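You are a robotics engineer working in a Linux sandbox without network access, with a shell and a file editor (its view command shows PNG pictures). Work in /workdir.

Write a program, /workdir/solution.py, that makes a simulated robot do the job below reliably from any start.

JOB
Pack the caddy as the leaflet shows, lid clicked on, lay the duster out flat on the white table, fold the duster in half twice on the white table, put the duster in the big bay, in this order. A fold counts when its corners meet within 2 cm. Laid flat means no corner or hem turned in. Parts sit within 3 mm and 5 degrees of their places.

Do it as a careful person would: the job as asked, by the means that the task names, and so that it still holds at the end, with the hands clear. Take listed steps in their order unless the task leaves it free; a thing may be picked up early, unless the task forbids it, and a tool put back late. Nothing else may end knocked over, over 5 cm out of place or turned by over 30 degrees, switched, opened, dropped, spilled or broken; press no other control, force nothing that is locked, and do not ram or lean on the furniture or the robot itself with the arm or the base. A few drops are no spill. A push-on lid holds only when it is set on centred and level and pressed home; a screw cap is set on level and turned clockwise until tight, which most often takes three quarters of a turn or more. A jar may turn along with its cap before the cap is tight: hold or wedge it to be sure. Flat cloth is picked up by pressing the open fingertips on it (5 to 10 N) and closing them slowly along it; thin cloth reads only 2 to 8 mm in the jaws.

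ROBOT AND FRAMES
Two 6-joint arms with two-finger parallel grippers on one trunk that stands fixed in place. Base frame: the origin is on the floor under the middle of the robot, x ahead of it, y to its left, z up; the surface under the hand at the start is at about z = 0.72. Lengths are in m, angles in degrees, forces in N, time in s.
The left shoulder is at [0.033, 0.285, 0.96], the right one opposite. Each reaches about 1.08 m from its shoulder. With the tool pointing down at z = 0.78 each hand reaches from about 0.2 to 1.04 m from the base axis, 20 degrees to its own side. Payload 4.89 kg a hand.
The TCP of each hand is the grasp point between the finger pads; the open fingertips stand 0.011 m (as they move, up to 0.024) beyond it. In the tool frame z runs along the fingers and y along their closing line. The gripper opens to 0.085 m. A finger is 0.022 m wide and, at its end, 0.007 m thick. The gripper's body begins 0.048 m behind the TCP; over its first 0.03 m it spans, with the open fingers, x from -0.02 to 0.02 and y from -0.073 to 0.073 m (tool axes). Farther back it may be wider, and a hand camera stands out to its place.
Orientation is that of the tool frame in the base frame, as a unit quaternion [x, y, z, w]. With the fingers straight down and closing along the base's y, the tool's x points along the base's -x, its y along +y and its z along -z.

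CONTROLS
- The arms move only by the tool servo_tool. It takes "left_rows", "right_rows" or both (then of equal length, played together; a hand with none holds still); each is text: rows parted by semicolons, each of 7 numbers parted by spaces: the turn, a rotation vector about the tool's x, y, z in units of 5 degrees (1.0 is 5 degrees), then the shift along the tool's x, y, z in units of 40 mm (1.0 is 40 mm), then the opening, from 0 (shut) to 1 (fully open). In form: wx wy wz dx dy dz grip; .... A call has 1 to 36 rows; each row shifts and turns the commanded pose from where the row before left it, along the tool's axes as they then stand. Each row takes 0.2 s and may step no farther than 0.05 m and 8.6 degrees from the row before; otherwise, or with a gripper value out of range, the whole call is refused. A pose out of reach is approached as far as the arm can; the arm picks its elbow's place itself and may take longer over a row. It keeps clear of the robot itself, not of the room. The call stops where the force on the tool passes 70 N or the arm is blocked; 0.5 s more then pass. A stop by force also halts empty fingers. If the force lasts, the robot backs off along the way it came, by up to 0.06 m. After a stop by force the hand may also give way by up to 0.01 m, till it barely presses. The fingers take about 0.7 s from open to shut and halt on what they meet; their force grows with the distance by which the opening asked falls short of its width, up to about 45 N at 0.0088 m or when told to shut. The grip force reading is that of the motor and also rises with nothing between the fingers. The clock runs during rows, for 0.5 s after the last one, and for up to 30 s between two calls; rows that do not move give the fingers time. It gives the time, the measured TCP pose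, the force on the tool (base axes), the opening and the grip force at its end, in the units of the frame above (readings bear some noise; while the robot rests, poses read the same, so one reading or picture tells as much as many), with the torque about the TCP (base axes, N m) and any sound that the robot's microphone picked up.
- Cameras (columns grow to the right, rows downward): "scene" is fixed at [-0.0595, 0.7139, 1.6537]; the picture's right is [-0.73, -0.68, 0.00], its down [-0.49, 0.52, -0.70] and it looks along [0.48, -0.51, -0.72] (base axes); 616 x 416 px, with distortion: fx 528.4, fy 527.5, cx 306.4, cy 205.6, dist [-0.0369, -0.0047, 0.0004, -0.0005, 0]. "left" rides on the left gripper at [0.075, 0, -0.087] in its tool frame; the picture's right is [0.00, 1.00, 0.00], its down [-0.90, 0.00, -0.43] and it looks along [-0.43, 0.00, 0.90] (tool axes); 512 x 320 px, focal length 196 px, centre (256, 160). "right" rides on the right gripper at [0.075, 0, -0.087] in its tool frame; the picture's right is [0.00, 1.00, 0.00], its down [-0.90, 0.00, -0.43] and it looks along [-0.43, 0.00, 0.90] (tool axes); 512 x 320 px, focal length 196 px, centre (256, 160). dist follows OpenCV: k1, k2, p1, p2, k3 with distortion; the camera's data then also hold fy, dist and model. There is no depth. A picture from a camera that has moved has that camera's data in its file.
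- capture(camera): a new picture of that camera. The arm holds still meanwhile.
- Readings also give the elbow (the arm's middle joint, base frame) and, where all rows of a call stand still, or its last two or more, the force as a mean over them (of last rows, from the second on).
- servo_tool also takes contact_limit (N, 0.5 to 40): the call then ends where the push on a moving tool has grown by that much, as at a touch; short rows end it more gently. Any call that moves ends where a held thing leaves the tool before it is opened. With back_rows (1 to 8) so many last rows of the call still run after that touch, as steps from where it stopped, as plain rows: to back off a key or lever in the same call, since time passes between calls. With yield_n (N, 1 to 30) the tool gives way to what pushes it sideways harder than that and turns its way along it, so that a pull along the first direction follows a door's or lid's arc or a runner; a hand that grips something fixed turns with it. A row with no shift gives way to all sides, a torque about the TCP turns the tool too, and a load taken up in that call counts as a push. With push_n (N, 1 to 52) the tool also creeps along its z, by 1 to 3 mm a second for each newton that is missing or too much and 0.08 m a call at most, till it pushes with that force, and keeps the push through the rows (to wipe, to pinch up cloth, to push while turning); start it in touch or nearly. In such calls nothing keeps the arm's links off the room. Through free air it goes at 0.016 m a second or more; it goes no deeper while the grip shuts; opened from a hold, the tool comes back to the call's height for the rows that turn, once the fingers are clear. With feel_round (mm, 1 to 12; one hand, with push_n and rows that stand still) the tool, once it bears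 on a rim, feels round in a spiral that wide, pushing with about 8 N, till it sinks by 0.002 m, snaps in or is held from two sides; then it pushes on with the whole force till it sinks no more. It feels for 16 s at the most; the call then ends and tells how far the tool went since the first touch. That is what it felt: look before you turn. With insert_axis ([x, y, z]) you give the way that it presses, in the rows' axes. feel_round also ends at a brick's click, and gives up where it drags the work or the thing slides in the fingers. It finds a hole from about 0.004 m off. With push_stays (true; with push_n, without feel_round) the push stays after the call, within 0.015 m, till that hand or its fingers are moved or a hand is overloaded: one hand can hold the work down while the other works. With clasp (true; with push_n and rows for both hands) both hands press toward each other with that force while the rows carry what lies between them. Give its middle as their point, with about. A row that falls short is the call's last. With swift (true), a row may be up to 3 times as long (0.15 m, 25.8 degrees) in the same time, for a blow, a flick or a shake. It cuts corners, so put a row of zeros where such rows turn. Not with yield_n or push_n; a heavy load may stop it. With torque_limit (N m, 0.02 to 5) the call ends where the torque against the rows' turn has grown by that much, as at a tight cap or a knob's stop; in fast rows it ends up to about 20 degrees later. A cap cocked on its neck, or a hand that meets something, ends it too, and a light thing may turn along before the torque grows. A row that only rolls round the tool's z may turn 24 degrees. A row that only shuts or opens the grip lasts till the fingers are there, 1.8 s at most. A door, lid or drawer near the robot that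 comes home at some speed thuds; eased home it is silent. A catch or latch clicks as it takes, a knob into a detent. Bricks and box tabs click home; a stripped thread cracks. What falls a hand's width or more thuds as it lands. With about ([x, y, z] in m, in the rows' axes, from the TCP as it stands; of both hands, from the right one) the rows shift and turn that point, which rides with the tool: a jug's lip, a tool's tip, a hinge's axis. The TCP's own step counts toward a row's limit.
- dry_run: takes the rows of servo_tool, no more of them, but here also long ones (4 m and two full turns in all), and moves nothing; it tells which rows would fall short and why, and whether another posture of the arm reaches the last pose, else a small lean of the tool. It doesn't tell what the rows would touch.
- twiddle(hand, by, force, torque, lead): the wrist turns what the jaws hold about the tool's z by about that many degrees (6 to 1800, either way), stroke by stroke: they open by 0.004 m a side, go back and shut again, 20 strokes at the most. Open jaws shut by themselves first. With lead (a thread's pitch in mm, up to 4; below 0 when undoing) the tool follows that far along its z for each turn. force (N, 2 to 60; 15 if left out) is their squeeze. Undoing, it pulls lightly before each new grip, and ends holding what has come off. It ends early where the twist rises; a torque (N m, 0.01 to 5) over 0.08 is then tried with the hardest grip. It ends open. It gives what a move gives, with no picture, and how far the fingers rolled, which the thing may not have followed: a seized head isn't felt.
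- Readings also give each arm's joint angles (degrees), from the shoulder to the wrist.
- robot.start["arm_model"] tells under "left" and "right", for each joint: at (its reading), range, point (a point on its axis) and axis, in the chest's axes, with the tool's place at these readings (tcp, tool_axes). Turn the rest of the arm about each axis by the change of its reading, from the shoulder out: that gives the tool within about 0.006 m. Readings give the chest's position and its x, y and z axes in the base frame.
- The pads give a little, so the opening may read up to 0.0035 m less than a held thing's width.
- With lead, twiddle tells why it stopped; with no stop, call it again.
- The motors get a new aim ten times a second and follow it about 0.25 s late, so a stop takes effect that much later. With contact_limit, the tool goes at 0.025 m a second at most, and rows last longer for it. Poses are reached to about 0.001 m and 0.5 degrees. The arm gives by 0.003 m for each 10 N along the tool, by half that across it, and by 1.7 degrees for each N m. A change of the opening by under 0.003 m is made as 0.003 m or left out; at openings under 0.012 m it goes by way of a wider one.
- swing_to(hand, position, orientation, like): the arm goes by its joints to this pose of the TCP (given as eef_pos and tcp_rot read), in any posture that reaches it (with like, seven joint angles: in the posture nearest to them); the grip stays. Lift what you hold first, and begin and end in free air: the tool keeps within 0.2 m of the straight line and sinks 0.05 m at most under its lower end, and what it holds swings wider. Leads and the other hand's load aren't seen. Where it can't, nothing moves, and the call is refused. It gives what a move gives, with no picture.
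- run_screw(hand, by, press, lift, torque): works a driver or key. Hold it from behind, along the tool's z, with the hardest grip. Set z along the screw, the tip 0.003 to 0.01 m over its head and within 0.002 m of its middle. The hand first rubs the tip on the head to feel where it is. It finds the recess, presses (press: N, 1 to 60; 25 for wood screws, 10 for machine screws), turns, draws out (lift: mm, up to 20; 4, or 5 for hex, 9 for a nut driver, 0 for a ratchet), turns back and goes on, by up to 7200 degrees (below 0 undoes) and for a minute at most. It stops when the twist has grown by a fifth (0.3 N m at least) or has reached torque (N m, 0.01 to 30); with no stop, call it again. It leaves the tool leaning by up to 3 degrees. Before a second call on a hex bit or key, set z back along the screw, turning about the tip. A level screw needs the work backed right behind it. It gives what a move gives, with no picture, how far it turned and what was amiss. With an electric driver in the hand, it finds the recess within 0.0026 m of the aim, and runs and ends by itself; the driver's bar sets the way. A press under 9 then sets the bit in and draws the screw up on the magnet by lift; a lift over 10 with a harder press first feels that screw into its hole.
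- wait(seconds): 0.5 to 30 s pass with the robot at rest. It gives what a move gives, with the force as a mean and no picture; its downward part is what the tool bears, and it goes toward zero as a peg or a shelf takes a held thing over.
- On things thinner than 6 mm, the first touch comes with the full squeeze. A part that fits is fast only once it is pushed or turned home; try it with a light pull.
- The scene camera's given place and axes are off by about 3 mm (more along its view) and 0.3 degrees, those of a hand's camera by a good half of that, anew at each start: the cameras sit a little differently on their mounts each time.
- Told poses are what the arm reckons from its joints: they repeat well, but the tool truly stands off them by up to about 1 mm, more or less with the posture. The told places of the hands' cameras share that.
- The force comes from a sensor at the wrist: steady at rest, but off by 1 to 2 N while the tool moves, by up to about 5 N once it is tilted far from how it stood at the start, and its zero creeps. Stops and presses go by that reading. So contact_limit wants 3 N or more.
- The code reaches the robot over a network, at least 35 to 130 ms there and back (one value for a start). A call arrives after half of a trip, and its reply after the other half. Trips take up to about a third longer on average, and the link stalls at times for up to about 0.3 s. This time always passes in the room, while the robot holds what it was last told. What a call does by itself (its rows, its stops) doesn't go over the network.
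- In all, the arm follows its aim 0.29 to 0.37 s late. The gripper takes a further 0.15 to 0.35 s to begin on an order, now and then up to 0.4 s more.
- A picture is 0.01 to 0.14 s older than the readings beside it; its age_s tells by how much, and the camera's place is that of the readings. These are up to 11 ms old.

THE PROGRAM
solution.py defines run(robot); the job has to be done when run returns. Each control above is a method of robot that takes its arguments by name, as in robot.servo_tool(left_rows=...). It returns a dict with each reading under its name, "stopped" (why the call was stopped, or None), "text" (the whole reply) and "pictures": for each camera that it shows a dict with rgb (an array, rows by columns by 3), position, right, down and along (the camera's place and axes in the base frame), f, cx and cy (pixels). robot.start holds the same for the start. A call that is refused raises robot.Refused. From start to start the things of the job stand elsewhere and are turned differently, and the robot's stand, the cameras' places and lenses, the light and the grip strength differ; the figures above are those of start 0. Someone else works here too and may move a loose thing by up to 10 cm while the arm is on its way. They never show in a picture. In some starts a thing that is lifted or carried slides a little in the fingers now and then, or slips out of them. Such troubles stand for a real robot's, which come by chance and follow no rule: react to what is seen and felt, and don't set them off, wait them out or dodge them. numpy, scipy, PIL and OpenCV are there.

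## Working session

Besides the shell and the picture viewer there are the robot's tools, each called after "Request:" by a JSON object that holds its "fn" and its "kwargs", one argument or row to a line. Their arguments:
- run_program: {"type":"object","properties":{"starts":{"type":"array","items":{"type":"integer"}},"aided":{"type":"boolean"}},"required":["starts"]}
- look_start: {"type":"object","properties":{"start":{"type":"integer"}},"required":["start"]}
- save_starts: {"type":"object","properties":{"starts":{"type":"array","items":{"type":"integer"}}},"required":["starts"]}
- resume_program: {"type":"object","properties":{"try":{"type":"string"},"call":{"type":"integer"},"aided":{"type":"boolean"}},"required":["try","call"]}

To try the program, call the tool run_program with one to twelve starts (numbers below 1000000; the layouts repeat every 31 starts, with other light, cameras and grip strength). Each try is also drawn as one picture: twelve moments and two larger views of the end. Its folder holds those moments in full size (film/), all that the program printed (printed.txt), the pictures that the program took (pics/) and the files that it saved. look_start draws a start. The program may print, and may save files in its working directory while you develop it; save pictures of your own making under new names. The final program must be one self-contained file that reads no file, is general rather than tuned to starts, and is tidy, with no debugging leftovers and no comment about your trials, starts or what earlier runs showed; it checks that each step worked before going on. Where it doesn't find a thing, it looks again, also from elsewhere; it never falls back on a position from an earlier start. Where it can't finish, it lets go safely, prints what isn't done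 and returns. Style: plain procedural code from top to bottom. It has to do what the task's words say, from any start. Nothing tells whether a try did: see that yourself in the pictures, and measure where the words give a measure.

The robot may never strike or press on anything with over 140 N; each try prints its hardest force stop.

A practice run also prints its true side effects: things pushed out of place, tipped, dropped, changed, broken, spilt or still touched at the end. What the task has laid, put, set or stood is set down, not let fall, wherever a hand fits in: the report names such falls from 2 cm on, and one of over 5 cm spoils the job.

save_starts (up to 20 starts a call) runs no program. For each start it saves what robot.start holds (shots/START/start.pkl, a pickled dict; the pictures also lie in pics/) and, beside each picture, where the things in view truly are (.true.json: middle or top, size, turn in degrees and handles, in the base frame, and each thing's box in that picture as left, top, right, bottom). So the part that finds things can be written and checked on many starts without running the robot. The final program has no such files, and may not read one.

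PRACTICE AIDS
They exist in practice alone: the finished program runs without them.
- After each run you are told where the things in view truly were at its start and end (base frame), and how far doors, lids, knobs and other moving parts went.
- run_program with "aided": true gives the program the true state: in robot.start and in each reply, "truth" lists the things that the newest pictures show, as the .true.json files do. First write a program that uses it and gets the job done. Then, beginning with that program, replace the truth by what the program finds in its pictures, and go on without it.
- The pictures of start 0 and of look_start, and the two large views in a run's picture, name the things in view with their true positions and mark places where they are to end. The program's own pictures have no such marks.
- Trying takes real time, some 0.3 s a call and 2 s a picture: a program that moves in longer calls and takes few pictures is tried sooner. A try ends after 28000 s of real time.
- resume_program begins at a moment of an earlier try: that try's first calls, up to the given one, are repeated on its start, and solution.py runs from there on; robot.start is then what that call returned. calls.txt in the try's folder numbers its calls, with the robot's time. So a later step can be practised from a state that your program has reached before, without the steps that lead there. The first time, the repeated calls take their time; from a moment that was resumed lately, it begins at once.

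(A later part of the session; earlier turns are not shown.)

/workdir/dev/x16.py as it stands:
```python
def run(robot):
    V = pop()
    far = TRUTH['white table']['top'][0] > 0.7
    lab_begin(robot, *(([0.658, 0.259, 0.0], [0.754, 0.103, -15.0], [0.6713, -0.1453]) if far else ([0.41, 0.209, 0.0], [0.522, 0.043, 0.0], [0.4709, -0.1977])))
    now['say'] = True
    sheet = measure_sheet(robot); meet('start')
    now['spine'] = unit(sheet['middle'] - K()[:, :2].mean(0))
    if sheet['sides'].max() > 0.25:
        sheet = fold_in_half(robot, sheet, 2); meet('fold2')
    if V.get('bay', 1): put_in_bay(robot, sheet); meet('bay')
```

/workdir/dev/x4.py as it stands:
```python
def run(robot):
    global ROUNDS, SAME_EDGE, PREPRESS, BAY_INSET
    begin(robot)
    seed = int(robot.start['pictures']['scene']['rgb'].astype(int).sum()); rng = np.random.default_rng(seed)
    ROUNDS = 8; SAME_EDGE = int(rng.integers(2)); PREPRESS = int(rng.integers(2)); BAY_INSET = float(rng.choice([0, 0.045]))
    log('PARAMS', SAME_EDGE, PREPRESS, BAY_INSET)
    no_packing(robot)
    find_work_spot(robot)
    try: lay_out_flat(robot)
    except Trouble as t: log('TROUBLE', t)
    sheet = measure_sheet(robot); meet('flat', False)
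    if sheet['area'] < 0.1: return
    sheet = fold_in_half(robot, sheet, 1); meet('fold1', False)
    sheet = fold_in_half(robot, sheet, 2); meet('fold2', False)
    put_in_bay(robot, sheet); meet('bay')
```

View /workdir/view/a.png

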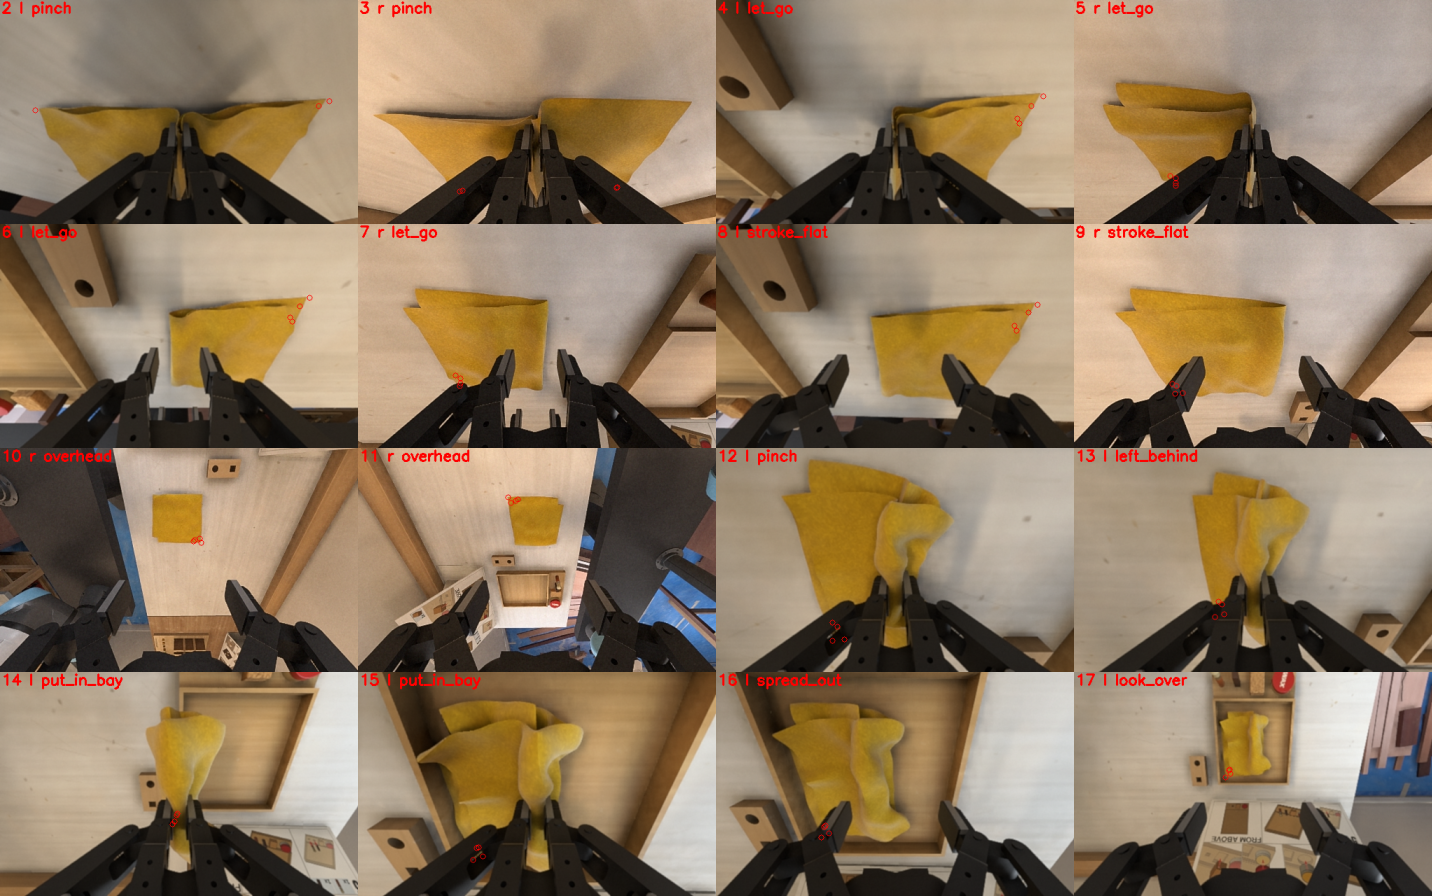

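```bash
cd /workdir; wc -l src/*.py dev/lab.py dev/x16.py dev/x4.py; cat src/f_duster.py
```

```text
   261 src/a_motion.py
   109 src/b_pictures.py
   380 src/c_things.py
   518 src/d_packing.py
    93 src/e_duster_look.py
   574 src/f_duster.py
    46 dev/lab.py
    10 dev/x16.py
    15 dev/x4.py
  2006 total


# ---------------------------------------------------------------- pinching cloth
# A grip tells where the inner finger pins the cloth ("at"), which way the outer one stands ("out"), how far
# from it ("gap") and how much lower ("step"). The outer finger then ploughs the edge up against the inner one.

BITE = 0.045
INSET = 0.022
LAYER = 0.0009


def edge_grip(edge, out, layers, overhang=0.012, bite=BITE):
    """A grip on an edge. With an overhang below zero both fingers stand on the cloth and take its top layer only."""
    gap = min(0.08, bite + max(overhang, 0.006))
    return {"at": edge + out * (overhang - gap), "out": out, "gap": gap, "step": LAYER * layers * (overhang > 0)}


def even_grip(middle, out, gap):
    """A grip with both fingers on the cloth, which draw it in alike from both sides of a place."""
    return {"at": middle, "out": out, "gap": gap, "step": 0.0, "even": True}


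def jaws_over(p, grip, gap, z=TABLE_Z + 0.008):
    """A hand turned as at p and open by gap over a grip."""
    tilt = np.clip(math.degrees(grip["step"] / (gap + 0.007)), -6, 8)
    return tips_pose(grip["at"] + grip["out"] * gap / 2 * ("even" not in grip), z, p[3], p[4:] - grip["out"] * tilt, gap)


def sweep(hand, p, grip, first, last, stride):
    """The rows that change the opening while the inner finger stands still. The jaws lag the arm by a row."""
    gaps = np.linspace(first, last, round(abs(last - first) / stride) + 1)
    off = where(hand) - jaws_over(p, grip, first)
    return [(jaws_over(p, grip, lagging) + off, gap) for lagging, gap in zip(gaps, [*gaps[1:], last])]


def press_evenly(robot, hand, p, grip):
    """Set the open fingertips down and tilt the hand till both bear. Gives the grip with that step."""
    gap, start = grip["gap"], jaws_over(p, grip, grip["gap"])
    go(robot, {hand: [raised(start, 0.03), start]}, opening=gap, speed=0.15, rest=1)
    unloaded = np.array([force(hand), now[hand + "_torque"]])
    path, share = [(start, gap)] * 6, grip.get("share", 0.5 if "even" in grip else SHARE)
    for _ in range(7):
        play(robot, {hand: path}, push_n=grip.get("push", PINCH_PUSH), push_stays=True)
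        push, torque = np.array([force(hand), now[hand + "_torque"]]) - unloaded
        torque -= np.cross(tips(hand) - where(hand)[:3], push)
        outer_share = 0.5 - torque[:2] @ leftward(grip["out"]) / max(push[2], 4.0) / (gap + 0.007)
        log("SHARE", hand, grip["step"], outer_share, push, tips(hand)[2] - TABLE_Z)  # dev
        if abs(outer_share - share) < 0.13:
            break
        tilted = dict(grip, step=grip["step"] + float(np.clip((share - outer_share) * 0.0016, -0.001, 0.001)))
        path, grip = [(where(hand) + jaws_over(p, tilted, gap) - jaws_over(p, grip, gap), gap)] * 3, tilted
    return grip


def pinch(robot, poses, grips):
    """Shut the jaws of the hands that press on the cloth; two hands take turns, so that the cloth is not skewed."""
    turns = [(hand, 1.0, 0.0) for hand in grips]
    if len(grips) == 2:
        turns = [("left", 1.0, 0.75), ("right", 1.0, 0.5), ("left", 0.75, 0.0), ("right", 0.5, 0.0)]
    for hand, first, last in turns:
        grip = grips[hand]
        play(robot, {hand: sweep(hand, poses[hand], grip, first * grip["gap"], last * grip["gap"], 0.004)},
             push_n=grip.get("push", PINCH_PUSH), push_stays=True)
    move(robot, {hand: tips_pose(grips[hand]["at"], max(TABLE_Z + 0.008, tips(hand)[2] + 0.003), p[3], p[4:], 0.0)
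                 for hand, p in poses.items() if hand in grips}, opening=0.0, rest=1)
    for hand, grip in grips.items(): log("PINCH", hand, grip["gap"], grip["step"], poses[hand][4:], width(hand)); snap(robot, hand)  # dev
    if min(width(hand) for hand in grips) < 0.0008:
        raise Trouble("the pinch did not take")


def spread_out(robot, hand, p, grip, push=8):
    """Undo a pinch that stands on the table: press, and open the jaws along the cloth."""
    play(robot, {hand: [(where(hand), 0.0)] * 5}, push_n=push, push_stays=True)
    play(robot, {hand: sweep(hand, p, grip, 0.0, grip["gap"], 0.005)}, push_n=push)
    go(robot, {hand: leaned_to_reach(hand, raised(where(hand), 0.06))}, 0.03)
    snap(robot, hand)  # dev


def stroke_flat(robot, hand, p, stroke, floor=TABLE_Z):
    """Set one fingertip down to pin the cloth, and open the jaws so that the other strokes it outward."""
    start = jaws_over(p, stroke, 0.013, floor + 0.009)
    go(robot, {hand: [leaned_to_reach(hand, at_height(start, where(hand)[2])), raised(start, 0.025), start]}, opening=0.013, speed=0.15, rest=1)
    play(robot, {hand: [(start, 0.013)] * 5}, push_n=STROKE_PUSH, push_stays=True)
    play(robot, {hand: sweep(hand, p, stroke, 0.013, stroke["gap"], 0.005)}, push_n=STROKE_PUSH)
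    go(robot, {hand: leaned_to_reach(hand, raised(where(hand), 0.05))}, 0.03)
    snap(robot, hand)  # dev


def stroke_over(place, out, gap=0.084):
    """A stroke whose moving finger sets out just behind a place."""
    return {"at": place - out * STROKE_BACK, "out": out, "gap": gap, "step": STROKE_STEP}


def stroke_with_either(robot, stroke):
    """Make a stroke with the hand that can best do it, the other out of its way. Tells whether one could."""
    options = []
    for hand in HANDS:
        for yaw in wrap(heading(stroke["out"]) - 90, 180) + np.array([-180, 0, 180]):
            p = level_pose(hand, stroke["at"], TABLE_Z + 0.008, yaw, 0.0, (0.0, 0.0), stroke["out"] * 0.05)
            if p is not None and hands_clear({hand: jaws_over(p, stroke, stroke["gap"])}, stroke["gap"]):
                options.append((abs(yaw) / 180 + length(p[4:]) / 20 + length(p[:3] - where(hand)[:3]), hand, p))
    for _, hand, p in sorted(options, key=lambda option: option[0]):
        stations = approach({hand: p})
        if arms_can(robot, stations + [{hand: p}]):
            go(robot, routes_of(stations), 0.02)
            stroke_flat(robot, hand, p, stroke)
            return True
    return False


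# ---------------------------------------------------------------- laying cloth
# A lay takes one grip a hand and carries the cloth along a route till the grips' middle is at a goal.
# Each station of the route gives the share of the way and of the spin, a distance back from there and a height.
# The cloth trails under the outer fingers, so that the pinched edge falls forward when it is let go.

def hanging_route(hang, run):
    top = hang + 0.025
    return [(0.0, 0.0, 0.8 * top), (0.34, 0.34 * run, top), (0.67, 0.67 * run, top), (1.0, run, top), (1.0, 0.65 * run, 0.75 * top)]


def stroke_way(lay, hand):
    out = spun(lay["grips"][hand]["out"], lay["spin"])
    return out * math.copysign(1.0, out @ lay["way"])


def lay_poses(lay, share=1.0, back=0.0, height=0.008):
    """The hands' poses at a station; near the floor their fingertips are level, and a pose out of reach is None."""
    middle, poses = lay["middle"] + (lay["goal"] - lay["middle"]) * share - lay["way"] * back, {}
    for hand, offset in lay["offsets"].items():
        offset = spun(offset, lay["spin"] * share)
        spot, lean = (middle + offset, lay["floor"] + height, lay["poses"][hand][3] + lay["spin"] * share), -unit(offset) * lay["apart"]
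        if height < 0.02:
            poses[hand] = level_pose(hand, *spot, 0.0, lean, stroke_way(lay, hand) * 0.025)
        else:
            p = tips_pose(*spot, leaned_to_reach(hand, tips_pose(*spot, lean, 0.0))[4:], 0.0)
            poses[hand] = p if reachable(hand, p) else None
    return poses


def stations_of(lay):
    """The poses at all the stations of a lay, or None if any is out of reach."""
    stations = [lay_poses(lay, *station) for station in lay["route"] + [(1.0, 0.014, 0.016), (1.0, 0.0, 0.008)]]
    return stations if all(p is not None for station in stations for p in station.values()) else None


def span_of(lay):
    return 2 * max(map(length, lay["offsets"].values()))


def with_span(lay, span):
    return dict(lay, offsets={hand: unit(offset) * span / 2 for hand, offset in lay["offsets"].items()})


def on_clear_table(places):
    return grid_sample(*now["clear"], places).min() > 0.5


def hands_clear(poses, gap, beside=()):
    """Whether hands at these poses are clear of the things on the table and of each other."""
    balls = [gripper_balls(p, gap) for p in poses.values()]
    if len(balls) == 2:
        (left, left_radii), (right, right_radii) = balls
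        if (np.linalg.norm(left[:, None] - right, axis=2) - left_radii[:, None] - right_radii).min() < 0.012:
            return False
    return all(clearance(*hand, beside) > 0.006 for hand in balls)


def plan_lay(grips, spin, way, goal, route, **details):
    """Plan a lay that turns the cloth by spin and ends going along way. Gives None where the arms cannot do it."""
    middle = np.mean([grip["at"] for grip in grips.values()], axis=0)
    offsets = {hand: grip["at"] - middle for hand, grip in grips.items()}
    lay = {"grips": grips, "middle": middle, "offsets": offsets, "spin": wrap(spin), "way": way, "goal": goal, "route": route,
           "floor": TABLE_Z, "into": (), "apart": 0.0, "stroke": 0.084, "poses": {}, "cost": 0.0, **details}
    if len(grips) == 2:
        line = wrap(heading(offsets["left"]) - 90)
        if abs(line) > 110 or abs(line + lay["spin"]) > 110:
            return None
        lay["apart"], lay["cost"] = float(np.interp(span_of(lay), [0.07, 0.14, 0.22], [17, 8, 0])), abs(line) / 90
    for hand, grip in grips.items():
        options = []
        for yaw in wrap(heading(grip["out"]) - 90, 180) + np.array([-180, 0, 180]):
            start = level_pose(hand, grip["at"], TABLE_Z + 0.008, yaw, 0.0, -unit(offsets[hand]) * lay["apart"], grip["out"] * grip["gap"] * 0.6)
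            end = None if start is None else lay_poses(dict(lay, poses={hand: start}, offsets={hand: offsets[hand]}))[hand]
            if end is not None and toward(yaw) @ offsets[hand] <= max(0.0, span_of(lay) - 0.1):
                options.append((max(abs(yaw), abs(end[3])) / 180 + (length(start[4:]) + length(end[4:])) / 25, start))
        if not options or not on_clear_table([grip["at"], grip["at"] + grip["out"] * (grip["gap"] + 0.006)]):
            return None
        cost, lay["poses"][hand] = min(options, key=lambda option: option[0])
        lay["cost"] += cost
    stations = stations_of(lay)
    opened = {hand: jaws_over(p, grips[hand], grips[hand]["gap"]) for hand, p in lay["poses"].items()}
    if stations and hands_clear(opened, BITE + 0.02) and all(hands_clear(station, 0.03, lay["into"]) for station in stations):
        return lay
    return None


def routes_of(stations):
    return {hand: [station[hand] for station in stations] for hand in stations[0]}


def approach(poses):
    """The stations that bring the hands over these poses; an idle hand goes to rest."""
    return [{hand: leaned_to_reach(hand, at_height(where(hand), max(0.92, where(hand)[2]))) for hand in HANDS},
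            {hand: leaned_to_reach(hand, at_height(poses[hand], 0.92)) if hand in poses else rest_pose(hand) for hand in HANDS},
            {hand: raised(poses[hand], 0.05) if hand in poses else rest_pose(hand) for hand in HANDS}]


def arms_can(robot, stations):
    """Ask the robot whether its arms get through these stations."""
    rows = {}
    for hand in HANDS:
        route = [station.get(hand, rest_pose(hand)) for station in stations]
        route = [where(hand)] + [p for a, b in zip(route, route[1:]) for p in (a, (a + b) / 2)] + route[-1:]
        rows[hand + "_rows"] = ";".join(row_text(a, b, 0.04) for a, b in zip(route, route[1:]))
    try:
        return "fall short" not in robot.dry_run(**rows)["text"]
    except robot.Refused:
        return False


def take_hold(robot, lays):
    """Pinch the cloth for the cheapest of these lays that the arms can do, and give that lay."""
    lays = sorted((lay for lay in lays if lay), key=lambda lay: lay["cost"])
    lay = next((lay for lay in lays[:14] if arms_can(robot, approach(lay["poses"]) + [lay["poses"]] + stations_of(lay))), None)
    if lay is None:
        raise Trouble("the duster is out of reach")
    log_lay(lay)  # dev
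    now["opening"].update({hand: grip["gap"] for hand, grip in lay["grips"].items()})
    go(robot, routes_of(approach(lay["poses"])), 0.02)
    together = all("even" in grip for grip in lay["grips"].values())
    for hands in [list(lay["grips"])] if together else [[hand] for hand in lay["grips"]]:
        pinch(robot, lay["poses"], {hand: press_evenly(robot, hand, lay["poses"][hand], lay["grips"][hand]) for hand in hands})
    return lay


def carry_through(robot, stations, speed=0.15, within=0.04):
    go(robot, routes_of(stations), within, speed=speed, rest=2)
    if min(width(hand) for hand in stations[0]) < 0.0005:
        raise Trouble("the duster slipped")


def let_go(robot, lay):
    """Open the jaws forward, lift them off, and stroke each pinched edge flat."""
    ends = {hand: where(hand) for hand in lay["grips"]}
    places = {hand: {"at": tips(hand)[:2], "out": stroke_way(lay, hand), "step": 0.0} for hand in ends}
    for hand in ends: snap(robot, hand)  # dev
    play(robot, {hand: sweep(hand, p, places[hand], 0.0, 0.04, 0.008) for hand, p in ends.items()})
    go(robot, {hand: leaned_to_reach(hand, raised(where(hand), 0.05)) for hand in ends}, 0.03)
    for hand in ends: snap(robot, hand)  # dev
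    for hand, place in places.items():
        if 0 < span_of(lay) < 0.25:
            go(robot, {other: leaned_to_reach(other, shifted(raised(p, 0.06), unit((p - ends[hand])[:2]) * 0.1)) for other, p in ends.items()}, 0.03)
        stroke_flat(robot, hand, ends[hand], stroke_over(place["at"], place["out"], lay["stroke"]), lay["floor"])


def drop_everything(robot):
    """Put down whatever cloth is held, and lift the hands."""
    holding = [hand for hand in HANDS if 0.0005 < width(hand) and now["opening"][hand] < 0.001]
    if any(tips(hand)[2] > TABLE_Z + 0.04 for hand in holding):
        way = now["spot"] + [0.12, 0.0] - np.mean([tips(hand)[:2] for hand in holding], axis=0)
        routes = {hand: [where(hand), leaned_to_reach(hand, shifted(where(hand), way))] if hand in holding else
                  [leaned_to_reach(hand, at_height(where(hand), max(0.92, where(hand)[2]))), rest_pose(hand)] for hand in HANDS}
        move(robot, routes, speed=0.15)
        move(robot, {hand: where(hand) + [-0.22, 0, min(0.0, TABLE_Z + 0.018 - tips(hand)[2]), 0, 0, 0] for hand in holding}, speed=0.15)
        now["duster"] = now["spot"]
    set_jaws(robot, HANDS, 0.06, 2)
    move(robot, {hand: leaned_to_reach(hand, at_height(where(hand), max(0.86, where(hand)[2]))) for hand in HANDS})


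# ---------------------------------------------------------------- laying the duster out

def overhead(robot, spot, height=0.5, yaw=0.0, slant=0.0):
< truncated lines 284-321 >
            now["duster"] = (outline.min(0) + outline.max(0)) / 2
            if shows_whole(view, outline):
                break
    if outline is None:
        raise Trouble("the duster is not to be seen")
    return outline


def corner_doubt(corner):
    """Near 0 for a clean corner of the duster; larger where it looks more like the end of a fold."""
    return abs(corner["angle"] - 90) / 20 + corner["blunt"] / 0.004 + corner["crooked"] / 0.002


def outline_grip(outline, near, out, top_only):
    """A grip where a line through `near` along `out` leaves the outline."""
    aside, ahead = np.abs((outline - near) @ leftward(out)), (outline - near) @ out
    edge, farthest = [ahead[(aside < half) & (np.abs(ahead) < 0.07)].max(initial=-0.02) for half in (0.0015, 0.012)]
    return edge_grip(near + out * edge, out, 1, -0.012 if top_only else farthest - edge + 0.01)


def hem_ends(outline, corner, way):
    """From a corner, the point of the outline that is farthest along one of its hems, and how good a line the two make."""
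    walk = outline[(corner["index"] + way * np.arange(min(480, len(outline) * 2 // 3))) % len(outline)]
    along = fit_line(walk[4:max(60, int(1000 * corner["hems"][way < 0]))])[1]
    forward, inward = (walk - corner["point"]) @ along, (walk - corner["point"]) @ leftward(along) * way
    worth = np.where(np.hypot(forward, inward) < DUSTER_SIDE + 0.012, forward - np.abs(inward), -1.0)
    worth += 0.5 * np.minimum.accumulate(np.minimum(0.0, inward + 0.01 + 0.08 * forward))
    best = int(np.argmax(worth))
    return walk[best], float(worth[best])


def opening_lays(outline, top_only):
    """Two-handed lays by a corner and a point as far as can be along one of its hems."""
    lays, corners = [], outline_corners(outline)
    for corner in corners:
        for side in (1, -1):
            end, worth = hem_ends(outline, corner, side)
            along, whole = unit(end - corner["point"]), worth > 0.28
            out = -side * leftward(along)
            if not whole and any(other["angle"] < 110 and length(other["point"] - end) < 0.03 for other in corners):
                end = end - along * 0.03
            cost = corner_doubt(corner) + (DUSTER_SIDE - worth) / 0.05
            again = [any(length(point - held) < 0.085 for held in now["held"]) for point in (end, corner["point"])]
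            cost += 1.5 * (2 - sum(again)) if SAME_EDGE and signed_area(outline) > 0.08 else 2.5 * all(again)
            if length(end - corner["point"]) < 0.17 or cost > 11:
                continue
            grips = [outline_grip(outline, point, out, top_only) for point in (corner["point"] + along * INSET, end - along * INSET)]
            for left, right in (grips, grips[::-1]):
                ahead = -leftward(unit(left["at"] - right["at"]))
                way = np.array([-math.copysign(1.0, ahead @ out), 0.0])
                for shorter in (0.0, 0.04, 0.08, 0.12, 0.16):
                    lay = plan_lay({"left": left, "right": right}, -heading(ahead), way, now["spot"] + way * (DUSTER_SIDE / 2 - BITE),
                                   hanging_route(0.3, 0.44 - shorter), whole=whole)
                    if lay:
                        lays.append(dict(lay, cost=lay["cost"] / 3 + cost + shorter / 0.1))
                        lays[-1]["note"] = (corner_doubt(corner), worth, top_only)  # dev
                        break
    return lays


def dragging_lays(outline, top_only):
    """One-handed lays that draw the duster out by a corner, so that the corner opposite trails free."""
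    lays, way = [], np.array([0.0, -1.0])
    for corner in outline_corners(outline):
        grip = outline_grip(outline, corner["point"], corner["out"], top_only)
        for twist in (0, 45, -45, 135, -135, 180):
            lay = plan_lay({"right": grip}, heading(way) - heading(-corner["out"]) + twist, way, now["spot"] + way * 0.22, hanging_route(0.42, 0.44))
            if lay:
                jutting = length(corner["point"] - outline.mean(0))
                lays.append(dict(lay, cost=lay["cost"] / 2 + corner_doubt(corner) - jutting / 0.05 + abs(twist) / 90))
                lays[-1]["note"] = (corner_doubt(corner), twist, top_only)  # dev
    return lays


def drawn_taut(robot, lay):
    """Part the hands till the hem between them is straight. Gives the lay with the span that leaves it just slack."""
    widest = DUSTER_SIDE - 2 * INSET if lay["whole"] else 0.36
    apart = lay_poses(with_span(lay, widest), *lay["route"][3])
    if widest - span_of(lay) < 0.004 or any(p is None for p in apart.values()):
        return lay
    taut = move(robot, apart, speed=0.014, contact_limit=3)
    span = length((tips("left") - tips("right"))[:2]) - 0.008 * bool(taut)
    log("SPAN", span_of(lay), span, taut)  # dev
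    wider = dict(with_span(lay, span), goal=lay["goal"] - [0.0, max(0.0, span - 0.3) / 2])
    return wider if stations_of(wider) else lay


def hang_and_lay(robot, lay):
    lay = with_span(lay, max(0.0, span_of(lay) - 0.003))
    carry_through(robot, stations_of(lay)[:4], 0.18)
    now["duster"] = now["spot"]
    if len(lay["grips"]) == 2:
        lay = drawn_taut(robot, lay)
    carry_through(robot, stations_of(lay)[3:4])
    carry_through(robot, stations_of(lay)[4:], 0.13, 0.008)
    now["held"], now["last way"] = [tips(hand)[:2] for hand in lay["grips"]], lay["way"]
    let_go(robot, lay)


def is_flat(sheet, leeway=1.0):
    return (np.abs(sheet["sides"] - DUSTER_SIDE).max() < 0.012 * leeway and sheet["corner gaps"].max() < 0.01 * leeway
            and sheet["hem gaps"].max() < 0.007 * leeway and 1 - sheet["area"] / DUSTER_SIDE ** 2 < 0.05 * leeway)


def turned_in(sheet):
    """The places where the outline falls short of the whole square: each with the way out and by how much."""
    corners, outline, places = sheet["corners"], sheet["outline"], []
    for i, (a, b) in enumerate(zip(corners, np.roll(corners, -1, axis=0))):
        out, short = -leftward(unit(b - a)), DUSTER_SIDE - sheet["sides"][[i - 1, i - 3]]
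        for share in (0.08, 0.28, 0.5, 0.72, 0.92):
            point = a + share * (b - a)
            near = outline[np.abs((outline - point) @ leftward(out)) < 0.01]
            gap = -((near - point) @ out).max(initial=-0.1)
            places.append((point - out * gap, out, gap + short @ [1 - share, share]))
        if sheet["corner gaps"][i] > 0.009:
            places.append((a - unit(a - sheet["middle"]) * sheet["corner gaps"][i], unit(a - sheet["middle"]), sheet["corner gaps"][i]))
    return [place for place in places if 0.008 < place[2] < 0.07]


def smooth_out(robot, sheet):
    """Stroke outward where a hem or corner seems turned in, till the sheet is flat or that helps no more. Gives the sheet."""
    tried, idle = [], 0
    while not is_flat(sheet) and idle < 3 and len(tried) < 7:
        options = []
        for edge, out, depth in turned_in(sheet):
            if all(length(edge - other) > 0.06 or out @ way < 0.9 for other, way in tried):
                held = any((edge - place) @ out < 0.08 and out @ now["last way"] > 0.5 for place in now["held"])
                options.append((depth * (1 + held * (idle < 2)), edge, out, depth))
        if not options:
            break
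        _, edge, out, depth = max(options, key=lambda option: option[0])
        tried.append((edge, out))
        log("IRON", edge, out, depth)  # dev
        before = sheet["area"]
        if stroke_with_either(robot, stroke_over(edge - out * (min(depth, 0.05) - 0.004), out)):
            sheet = fit_sheet(look_at_duster(robot))
            log_sheet(sheet)  # dev
        idle = 0 if sheet["area"] > before + 0.0004 else idle + 1
    return sheet


def lay_out_flat(robot):
    """Lay the duster again and again till it is flat; the longer it gets no better, the more freely the grips are chosen."""
    chance, best, stalled, dragged, now["held"] = np.random.default_rng(0), 0.0, 0, False, []
    for count in range(ROUNDS):
        try:
            sheet = fit_sheet(look_at_duster(robot))
            log_sheet(sheet)  # dev
            if sheet["area"] > 0.8 * DUSTER_SIDE ** 2:
                sheet = smooth_out(robot, sheet)
            if is_flat(sheet):
                return
            stalled = 0 if sheet["area"] > best + 0.004 else stalled + 1
            best = max(best - 0.002, sheet["area"])
            heaped = sheet["area"] < 0.075
            top_only, dearer = stalled % 2 == 1 and heaped, 8 - min(stalled, 2) if heaped and not dragged else 20
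            lays = opening_lays(sheet["outline"], top_only)
            lays += [dict(lay, cost=lay["cost"] + dearer) for lay in dragging_lays(sheet["outline"], top_only)]
            lay = take_hold(robot, [dict(lay, cost=lay["cost"] + chance.uniform(0, min(stalled, 4 if heaped else 1.5))) for lay in lays])
            dragged = len(lay["grips"]) == 1
            hang_and_lay(robot, lay)
        except Trouble as trouble:
            log("TROUBLE", trouble)  # dev
            drop_everything(robot)
    raise Trouble("the duster would not lie flat")


# ---------------------------------------------------------------- folding

def measure_sheet(robot):
    """The sheet as seen from two opposite sides. That cancels the error in how the camera sits, and tells how high its tips stand."""
    (first, first_eye), (second, second_eye) = [(fit_sheet(look_at_duster(robot, yaw, 17.0)), now["view"]["position"]) for yaw in (-90.0, 90.0)]
    order = min((np.roll(np.arange(4), k) for k in range(4)), key=lambda order: length(first["corners"] - second["corners"][order]))
    base = (second_eye - first_eye)[:2] / (first_eye[2] - TABLE_Z)
    heights = (first["tips"] - second["tips"][order]) @ base / (base @ base)
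    sheet = dict(first, corners=(first["corners"] + second["corners"][order]) / 2, sides=(first["sides"] + second["sides"][order]) / 2,
                 heights=heights - heights.min(), middle=(first["middle"] + second["middle"]) / 2)
    log_measure(sheet, heights)  # dev
    return sheet


def folding_lays(sheet, layers):
    """Lays that lift the sheet by its middle line, so that the halves hang together, and draw them down on the table.

    The open sheet takes a hand at each end of that line; the folded one is stiff enough for one hand."""
    corners, lays = sheet["corners"], []
    middles, gap = (corners + np.roll(corners, -1, axis=0)) / 2, FOLD_GAPS[layers - 1]
    hang = (DUSTER_SIDE - gap) / 2
    for i in np.flatnonzero(sheet["sides"] > sheet["sides"].max() - 0.05):
        line, hem = unit(middles[i] - middles[i - 2]), unit(corners[i - 3] - corners[i] + corners[i - 2] - corners[i - 1])
        if layers == 1 or TWO_HANDS:
            spine = [FOLD_INSET + 0.015 * (layers > 1 and side * line @ now["spine"] > 0) for side in (1, -1)]
            choices = [{"left": even_grip(middles[i] - line * spine[0], hem, gap), "right": even_grip(middles[i - 2] + line * spine[1], hem, gap)}]
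        else:
            choices = [{hand: even_grip(sheet["middle"] + now["spine"] * ACROSS, hem, gap)} for hand in HANDS if line @ now["spine"] > 0]
        for grips in choices:
            for lead in (hem, -hem):
                curled = sheet["heights"][(corners - sheet["middle"]) @ lead < 0].max() * (layers == 1)
                for way in map(toward, (0, 180) if layers == 1 else (90, -90)):
                    for shift in (0.08, 0.04, 0.0, -0.04):
                        middle = now["spot"] + [-shift, shift * (layers - 1)]
                        lay = plan_lay({hand: dict(grip, push=FOLD_PUSH) for hand, grip in grips.items()}, heading(way) - heading(lead), way,
                                       middle + way * (hang - DUSTER_SIDE / 4), hanging_route(hang, FOLD_RUN), centre=middle)
                        if lay:
                            lays.append(dict(lay, cost=lay["cost"] + abs(lay["spin"]) / 180 + curled / 0.006 - shift / 0.08))
                            lays[-1]["note"] = (shift, curled)  # dev
                            break
    return lays


def fold_in_half(robot, sheet, layers):
    """Fold the sheet and give it as it then lies."""
    lay = take_hold(robot, folding_lays(sheet, layers))
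    log_halves("pinch", lay, layers)  # dev
    lay = with_span(lay, max(0.0, span_of(lay) - 0.002))
    carry_through(robot, stations_of(lay)[:4])
    log_halves("hang", lay, layers)  # dev
    carry_through(robot, stations_of(lay)[4:], 0.1, 0.008)
    log_halves("land", lay, layers)  # dev
    let_go(robot, lay)
    log_halves("end", lay, layers)  # dev
    now["spine"], now["duster"] = lay["way"], lay["centre"]
    return measure_sheet(robot)


# ---------------------------------------------------------------- into the bay

def left_behind(robot, hand, grip):
    """How much of the table under a pinch still shows cloth once the pinch has been peeled back."""
    view = snap(robot, hand)
    along, aside = np.meshgrid(np.linspace(-0.008, 0.008, 9), np.linspace(-0.012, 0.012, 9))
    patch = grip["at"] + along[..., None] * grip["out"] + aside[..., None] * leftward(grip["out"])
    share = float(np.mean(sample(yellowness(view["colour"]), project(view, with_height(patch, CLOTH_Z))) > 0.4))
    log("BEHIND", hand, share, K()[:, 2])  # dev
    return share


def put_in_bay(robot, sheet):
    """Take the folded duster by a pleat next to its last fold, draw it down into the bay and spread the pleat out again."""
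    caddy, corners = now["places"]["caddy"], sheet["corners"]
    middles = (corners + np.roll(corners, -1, axis=0)) / 2
    i = np.argmax(middles @ now["spine"])
    out = -leftward(unit(corners[i - 3] - corners[i]))
    grip = dict(edge_grip(middles[i], out, 4, BAY_OVERHANG, BAY_BITE), share=BAY_SHARE, push=BAY_PUSH)
    hang, lays = (grip["at"] - middles[i - 2]) @ out, []
    route = [(0.0, 0.0, hang + 0.03), (0.5, hang / 2, hang + 0.1), (1.0, hang + 0.02, hang + 0.08),
             (1.0, hang + 0.015, hang + 0.015), (1.0, hang / 2 + 0.015, hang * 0.55)]
    for way in (toward(caddy[2] + 90), toward(caddy[2] - 90)):
        goal = in_base(caddy, BAY_MIDDLE) + way * ((grip["at"] - sheet["middle"]) @ out)
        lays.append(plan_lay({PACKER: grip}, heading(way) - heading(out), way, goal, route, floor=FLOOR_Z, into=["caddy"]))
    lay = take_hold(robot, lays)
    log_halves("pinch", lay, 2)  # dev
    carry_through(robot, [{PACKER: raised(shifted(where(PACKER), -grip["out"] * 0.03), 0.04)}], 0.1)
    left_behind(robot, PACKER, grip)
    carry_through(robot, stations_of(lay)[:3])
    snap(robot, PACKER); log_halves("hang", lay, 2)  # dev
    carry_through(robot, stations_of(lay)[3:], 0.1, 0.008)
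    snap(robot, PACKER); log_halves("land", lay, 2)  # dev
    if BAY_OVERHANG < 0:
        spread_out(robot, PACKER, where(PACKER), {"at": tips(PACKER)[:2], "out": lay["way"], "gap": grip["gap"], "step": 0.0})
    else:
        let_go(robot, dict(lay, stroke=0.078))
    log_halves("end", lay, 2)  # dev
    look_over(robot, in_base(caddy, BAY_MIDDLE), 0.42)
```

```bash
cd /workdir; cat dev/lab.py dev/x16.py dev/x4.py; cat dev/build.py; cat dev/sm
```

```text
import os
FOLD_GAPS = (0.06, 0.075); FOLD_INSET = 0.025; TWO_HANDS = 0; ACROSS = 0.0; FOLD_PUSH = 10; FOLD_RUN = 0.2; BAY_OVERHANG = -0.014; BAY_SHARE = 0.5; BAY_PUSH = 12; ROUNDS = 11; STROKE_PUSH = 8; STROKE_BACK = 0.034; STROKE_STEP = -0.002; FOLD_SHORT = (-0.013, -0.005); BAY_BITE = 0.074; FOLD_OUT = 0.0; SECOND_INSET = 0.06; SAME_EDGE = 1; PREPRESS = 1; BAY_INSET = 0; PINCH_PUSH = 12; SHARE = 0.35
def K():
    return np.array(TRUTH['duster']['own_corners'])
def meet(tag, say=True):
    k = K()
    text = '%s %s z%s %s %s' % (tag, sorted(round(length(k[i] - k[j]) * 1000) for i in range(4) for j in range(i)), np.round(k[:, 2] * 1000 - 720).astype(int).tolist(), TRUTH['duster']['lies_open'], TRUTH['duster']['top_z'])
    log('MEET', text)
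    if say: print(text)
def lab_begin(robot, caddy, holder, spot):
    begin(robot)
    now['opening'] = {h: FULL_OPEN for h in HANDS}
    for h in HANDS: now['yaw'][h] = where(h)[3]
    now['spot'] = now['duster'] = np.array(spot); now['heap'] = None; now['held'] = []; now['open sides'] = []
    now['packed'] = list(PARTS); note_caddy(np.array(caddy)); now['feet'] = {n: PARTS[n]['rest'] for n in PARTS}; now['places']['holder'] = np.array(holder)
    grid = make_grid(np.array(caddy[:2]) + [-0.195, -0.86], np.array(caddy[:2]) + [0.41, -0.2], 0.005); now['clear'] = (grid, np.ones(grid['shape'], bool))
def pop():
    lines = open('/workdir/dev/queue.txt').read().strip().split('\n')
    open('/workdir/dev/queue.txt', 'w').write('\n'.join(lines[1:]) + '\n')
    print(lines[0]); log('PARAMS', lines[0])
    V = eval('dict(%s)' % lines[0]); globals().update({k: v for k, v in V.items() if k.isupper()})
    return V
def log_fold(lay, layers):
    k = K(); out = []
    for t, o in list(zip(lay['targets'], lay['targets'][::-1]))[:3 - layers]:
        q = k[np.argsort(np.linalg.norm(k[:, :2] - t, axis=1))[:2 * layers]]; q = q[np.argsort(q[:, 2])]
        side = unit(t - o); d = q[layers:] - q[:layers].mean(0)
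        out += [[round(1000 * x) for x in (e[:2] @ lay['way'], e[:2] @ side, e[2])] for e in d]
    log('FOLDERR', layers, out)
def log_sheet(sheet):
    log("SHEET", sheet["area"] / DUSTER_SIDE ** 2, sheet["sides"], sheet["corner gaps"], sheet["hem gaps"], true_skew(sheet), np.round(K()[:, 2] * 1000 - 720))
def no_packing(robot):
    find_parts(robot, ("holder", "cork", "tin", "lid"), find_caddy(robot))
    for n in ('brush', 'stick'): now['places'].pop(n)
def log_measure(sheet, heights):
    k = K(); k = k[[np.argmin(np.linalg.norm(k[:, :2] - c, axis=1)) for c in sheet['corners']]]
    log("SHEET2", sheet["area"] / DUSTER_SIDE ** 2, sheet["sides"], sheet["corner gaps"], 'h', np.round(heights * 1000), 'true', np.round(k[:, 2] * 1000 - 720), np.round((k[:, :2] - sheet['corners']) * 1000))
def log_halves(tag, lay, layers):
    k = K(); hand = next(iter(lay['grips'])); c = np.mean([tips(h) for h in lay['grips']], 0)
    out = spun(lay['grips'][hand]['out'], where(hand)[3] - lay['poses'][hand][3])
    if tag in ('land', 'end'): out = lay['way']
    if tag == 'pinch': now['k order'] = np.lexsort(((k[:, :2] - c[:2]) @ out, (k[:, :2] - c[:2]) @ leftward(out) * (layers == 1) > 0))
    q = k[now['k order']]
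    text = '%s %s' % (tag, ' '.join('(%d %d %d)' % (round((x - c)[:2] @ out * 1000), round((x - c)[:2] @ leftward(out) * 1000), round(x[2] * 1000 - 720)) for x in q))
    log('HALVES', text)
    if now.get('say'): print('  ', text, [width(h) for h in lay['grips']])
def run(robot):
    V = pop()
    far = TRUTH['white table']['top'][0] > 0.7
    lab_begin(robot, *(([0.658, 0.259, 0.0], [0.754, 0.103, -15.0], [0.6713, -0.1453]) if far else ([0.41, 0.209, 0.0], [0.522, 0.043, 0.0], [0.4709, -0.1977])))
    now['say'] = True
    sheet = measure_sheet(robot); meet('start')
    now['spine'] = unit(sheet['middle'] - K()[:, :2].mean(0))
    if sheet['sides'].max() > 0.25:
        sheet = fold_in_half(robot, sheet, 2); meet('fold2')
    if V.get('bay', 1): put_in_bay(robot, sheet); meet('bay')
def run(robot):
    global ROUNDS, SAME_EDGE, PREPRESS, BAY_INSET
    begin(robot)
    seed = int(robot.start['pictures']['scene']['rgb'].astype(int).sum()); rng = np.random.default_rng(seed)
    ROUNDS = 8; SAME_EDGE = int(rng.integers(2)); PREPRESS = int(rng.integers(2)); BAY_INSET = float(rng.choice([0, 0.045]))
    log('PARAMS', SAME_EDGE, PREPRESS, BAY_INSET)
    no_packing(robot)
    find_work_spot(robot)
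    try: lay_out_flat(robot)
    except Trouble as t: log('TROUBLE', t)
    sheet = measure_sheet(robot); meet('flat', False)
    if sheet['area'] < 0.1: return
    sheet = fold_in_half(robot, sheet, 1); meet('fold1', False)
    sheet = fold_in_half(robot, sheet, 2); meet('fold2', False)
    put_in_bay(robot, sheet); meet('bay')
import sys,glob
parts=[a for a in sys.argv[1:] if a!='final']
src=sorted(glob.glob('/workdir/src/*.py'))
s=''.join(open(f).read() for f in src)
if 'final' in sys.argv:
    s=''.join(l for l in s.splitlines(True) if not l.rstrip().endswith('# dev'))
else:
    s+=''.join('\n\n'+open(f).read() for f in parts)+open('/workdir/dev/wrap.py').read()
open('/workdir/solution.py','w').write(s)
compile(s,'solution.py','exec')
#!/bin/bash
# sm run [starts] : short summary of the cloth part
r=$1; shift
for d in runs/${r}_start*; do s=${d##*start}; if [ $# -gt 0 ] && [[ " $* " != *" $s "* ]]; then continue; fi
python3 - $d <<'P'
import sys,re
d=sys.argv[1]; L=open(d+'/log.txt').read().split('\n'); o=[]; fold=False
for l in L:
    w=l.split()
    if not w: continue
    if w[0]=='PARAMS': o.append(' '.join(w[1:])+' |')
    elif w[0]=='SHEET':
        a=[eval(x) for x in re.findall(r'\[[^\]]*\]',l)]; ar=float(w[1])
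        o.append('%d'%(ar*100)+('(s%d c%d h%d)'%(max(abs(x-.33) for x in a[0])*1000,max(a[1])*1000,max(a[2])*1000) if ar>.955 else ''))
    elif w[0]=='IRON': o.append('i%d'%(float(w[-1])*1000))
    elif w[0]=='TROUBLE': o.append('!'+' '.join(w[2:5]))
    elif w[0]=='FOLDERR': o.append(''.join(w[2:]))
    elif w[0]=='BEHIND': o.append('b%.1f'%float(w[2]))
    elif w[0]=='LAY' and not fold: o.append('>' if l.count('[')>3 else '.')
    elif w[0]=='MEET':
        fold=True; a=eval(re.search(r'\[[^\]]*\]',l).group()); o.append('\n    %s %s'%(w[1],a[:2] if w[1]=='fold1' else a[-1] if w[1]!='flat' else ''.join(w[8:12])))
    elif w[0]=='PINCH' and (fold or float(w[-1])<0.0013): o.append('%s%.1f'%(w[1][0],float(w[-1])*1000))
print(d.split('start')[1],' '.join(o).replace('\n    ',' || '))
P
done
```

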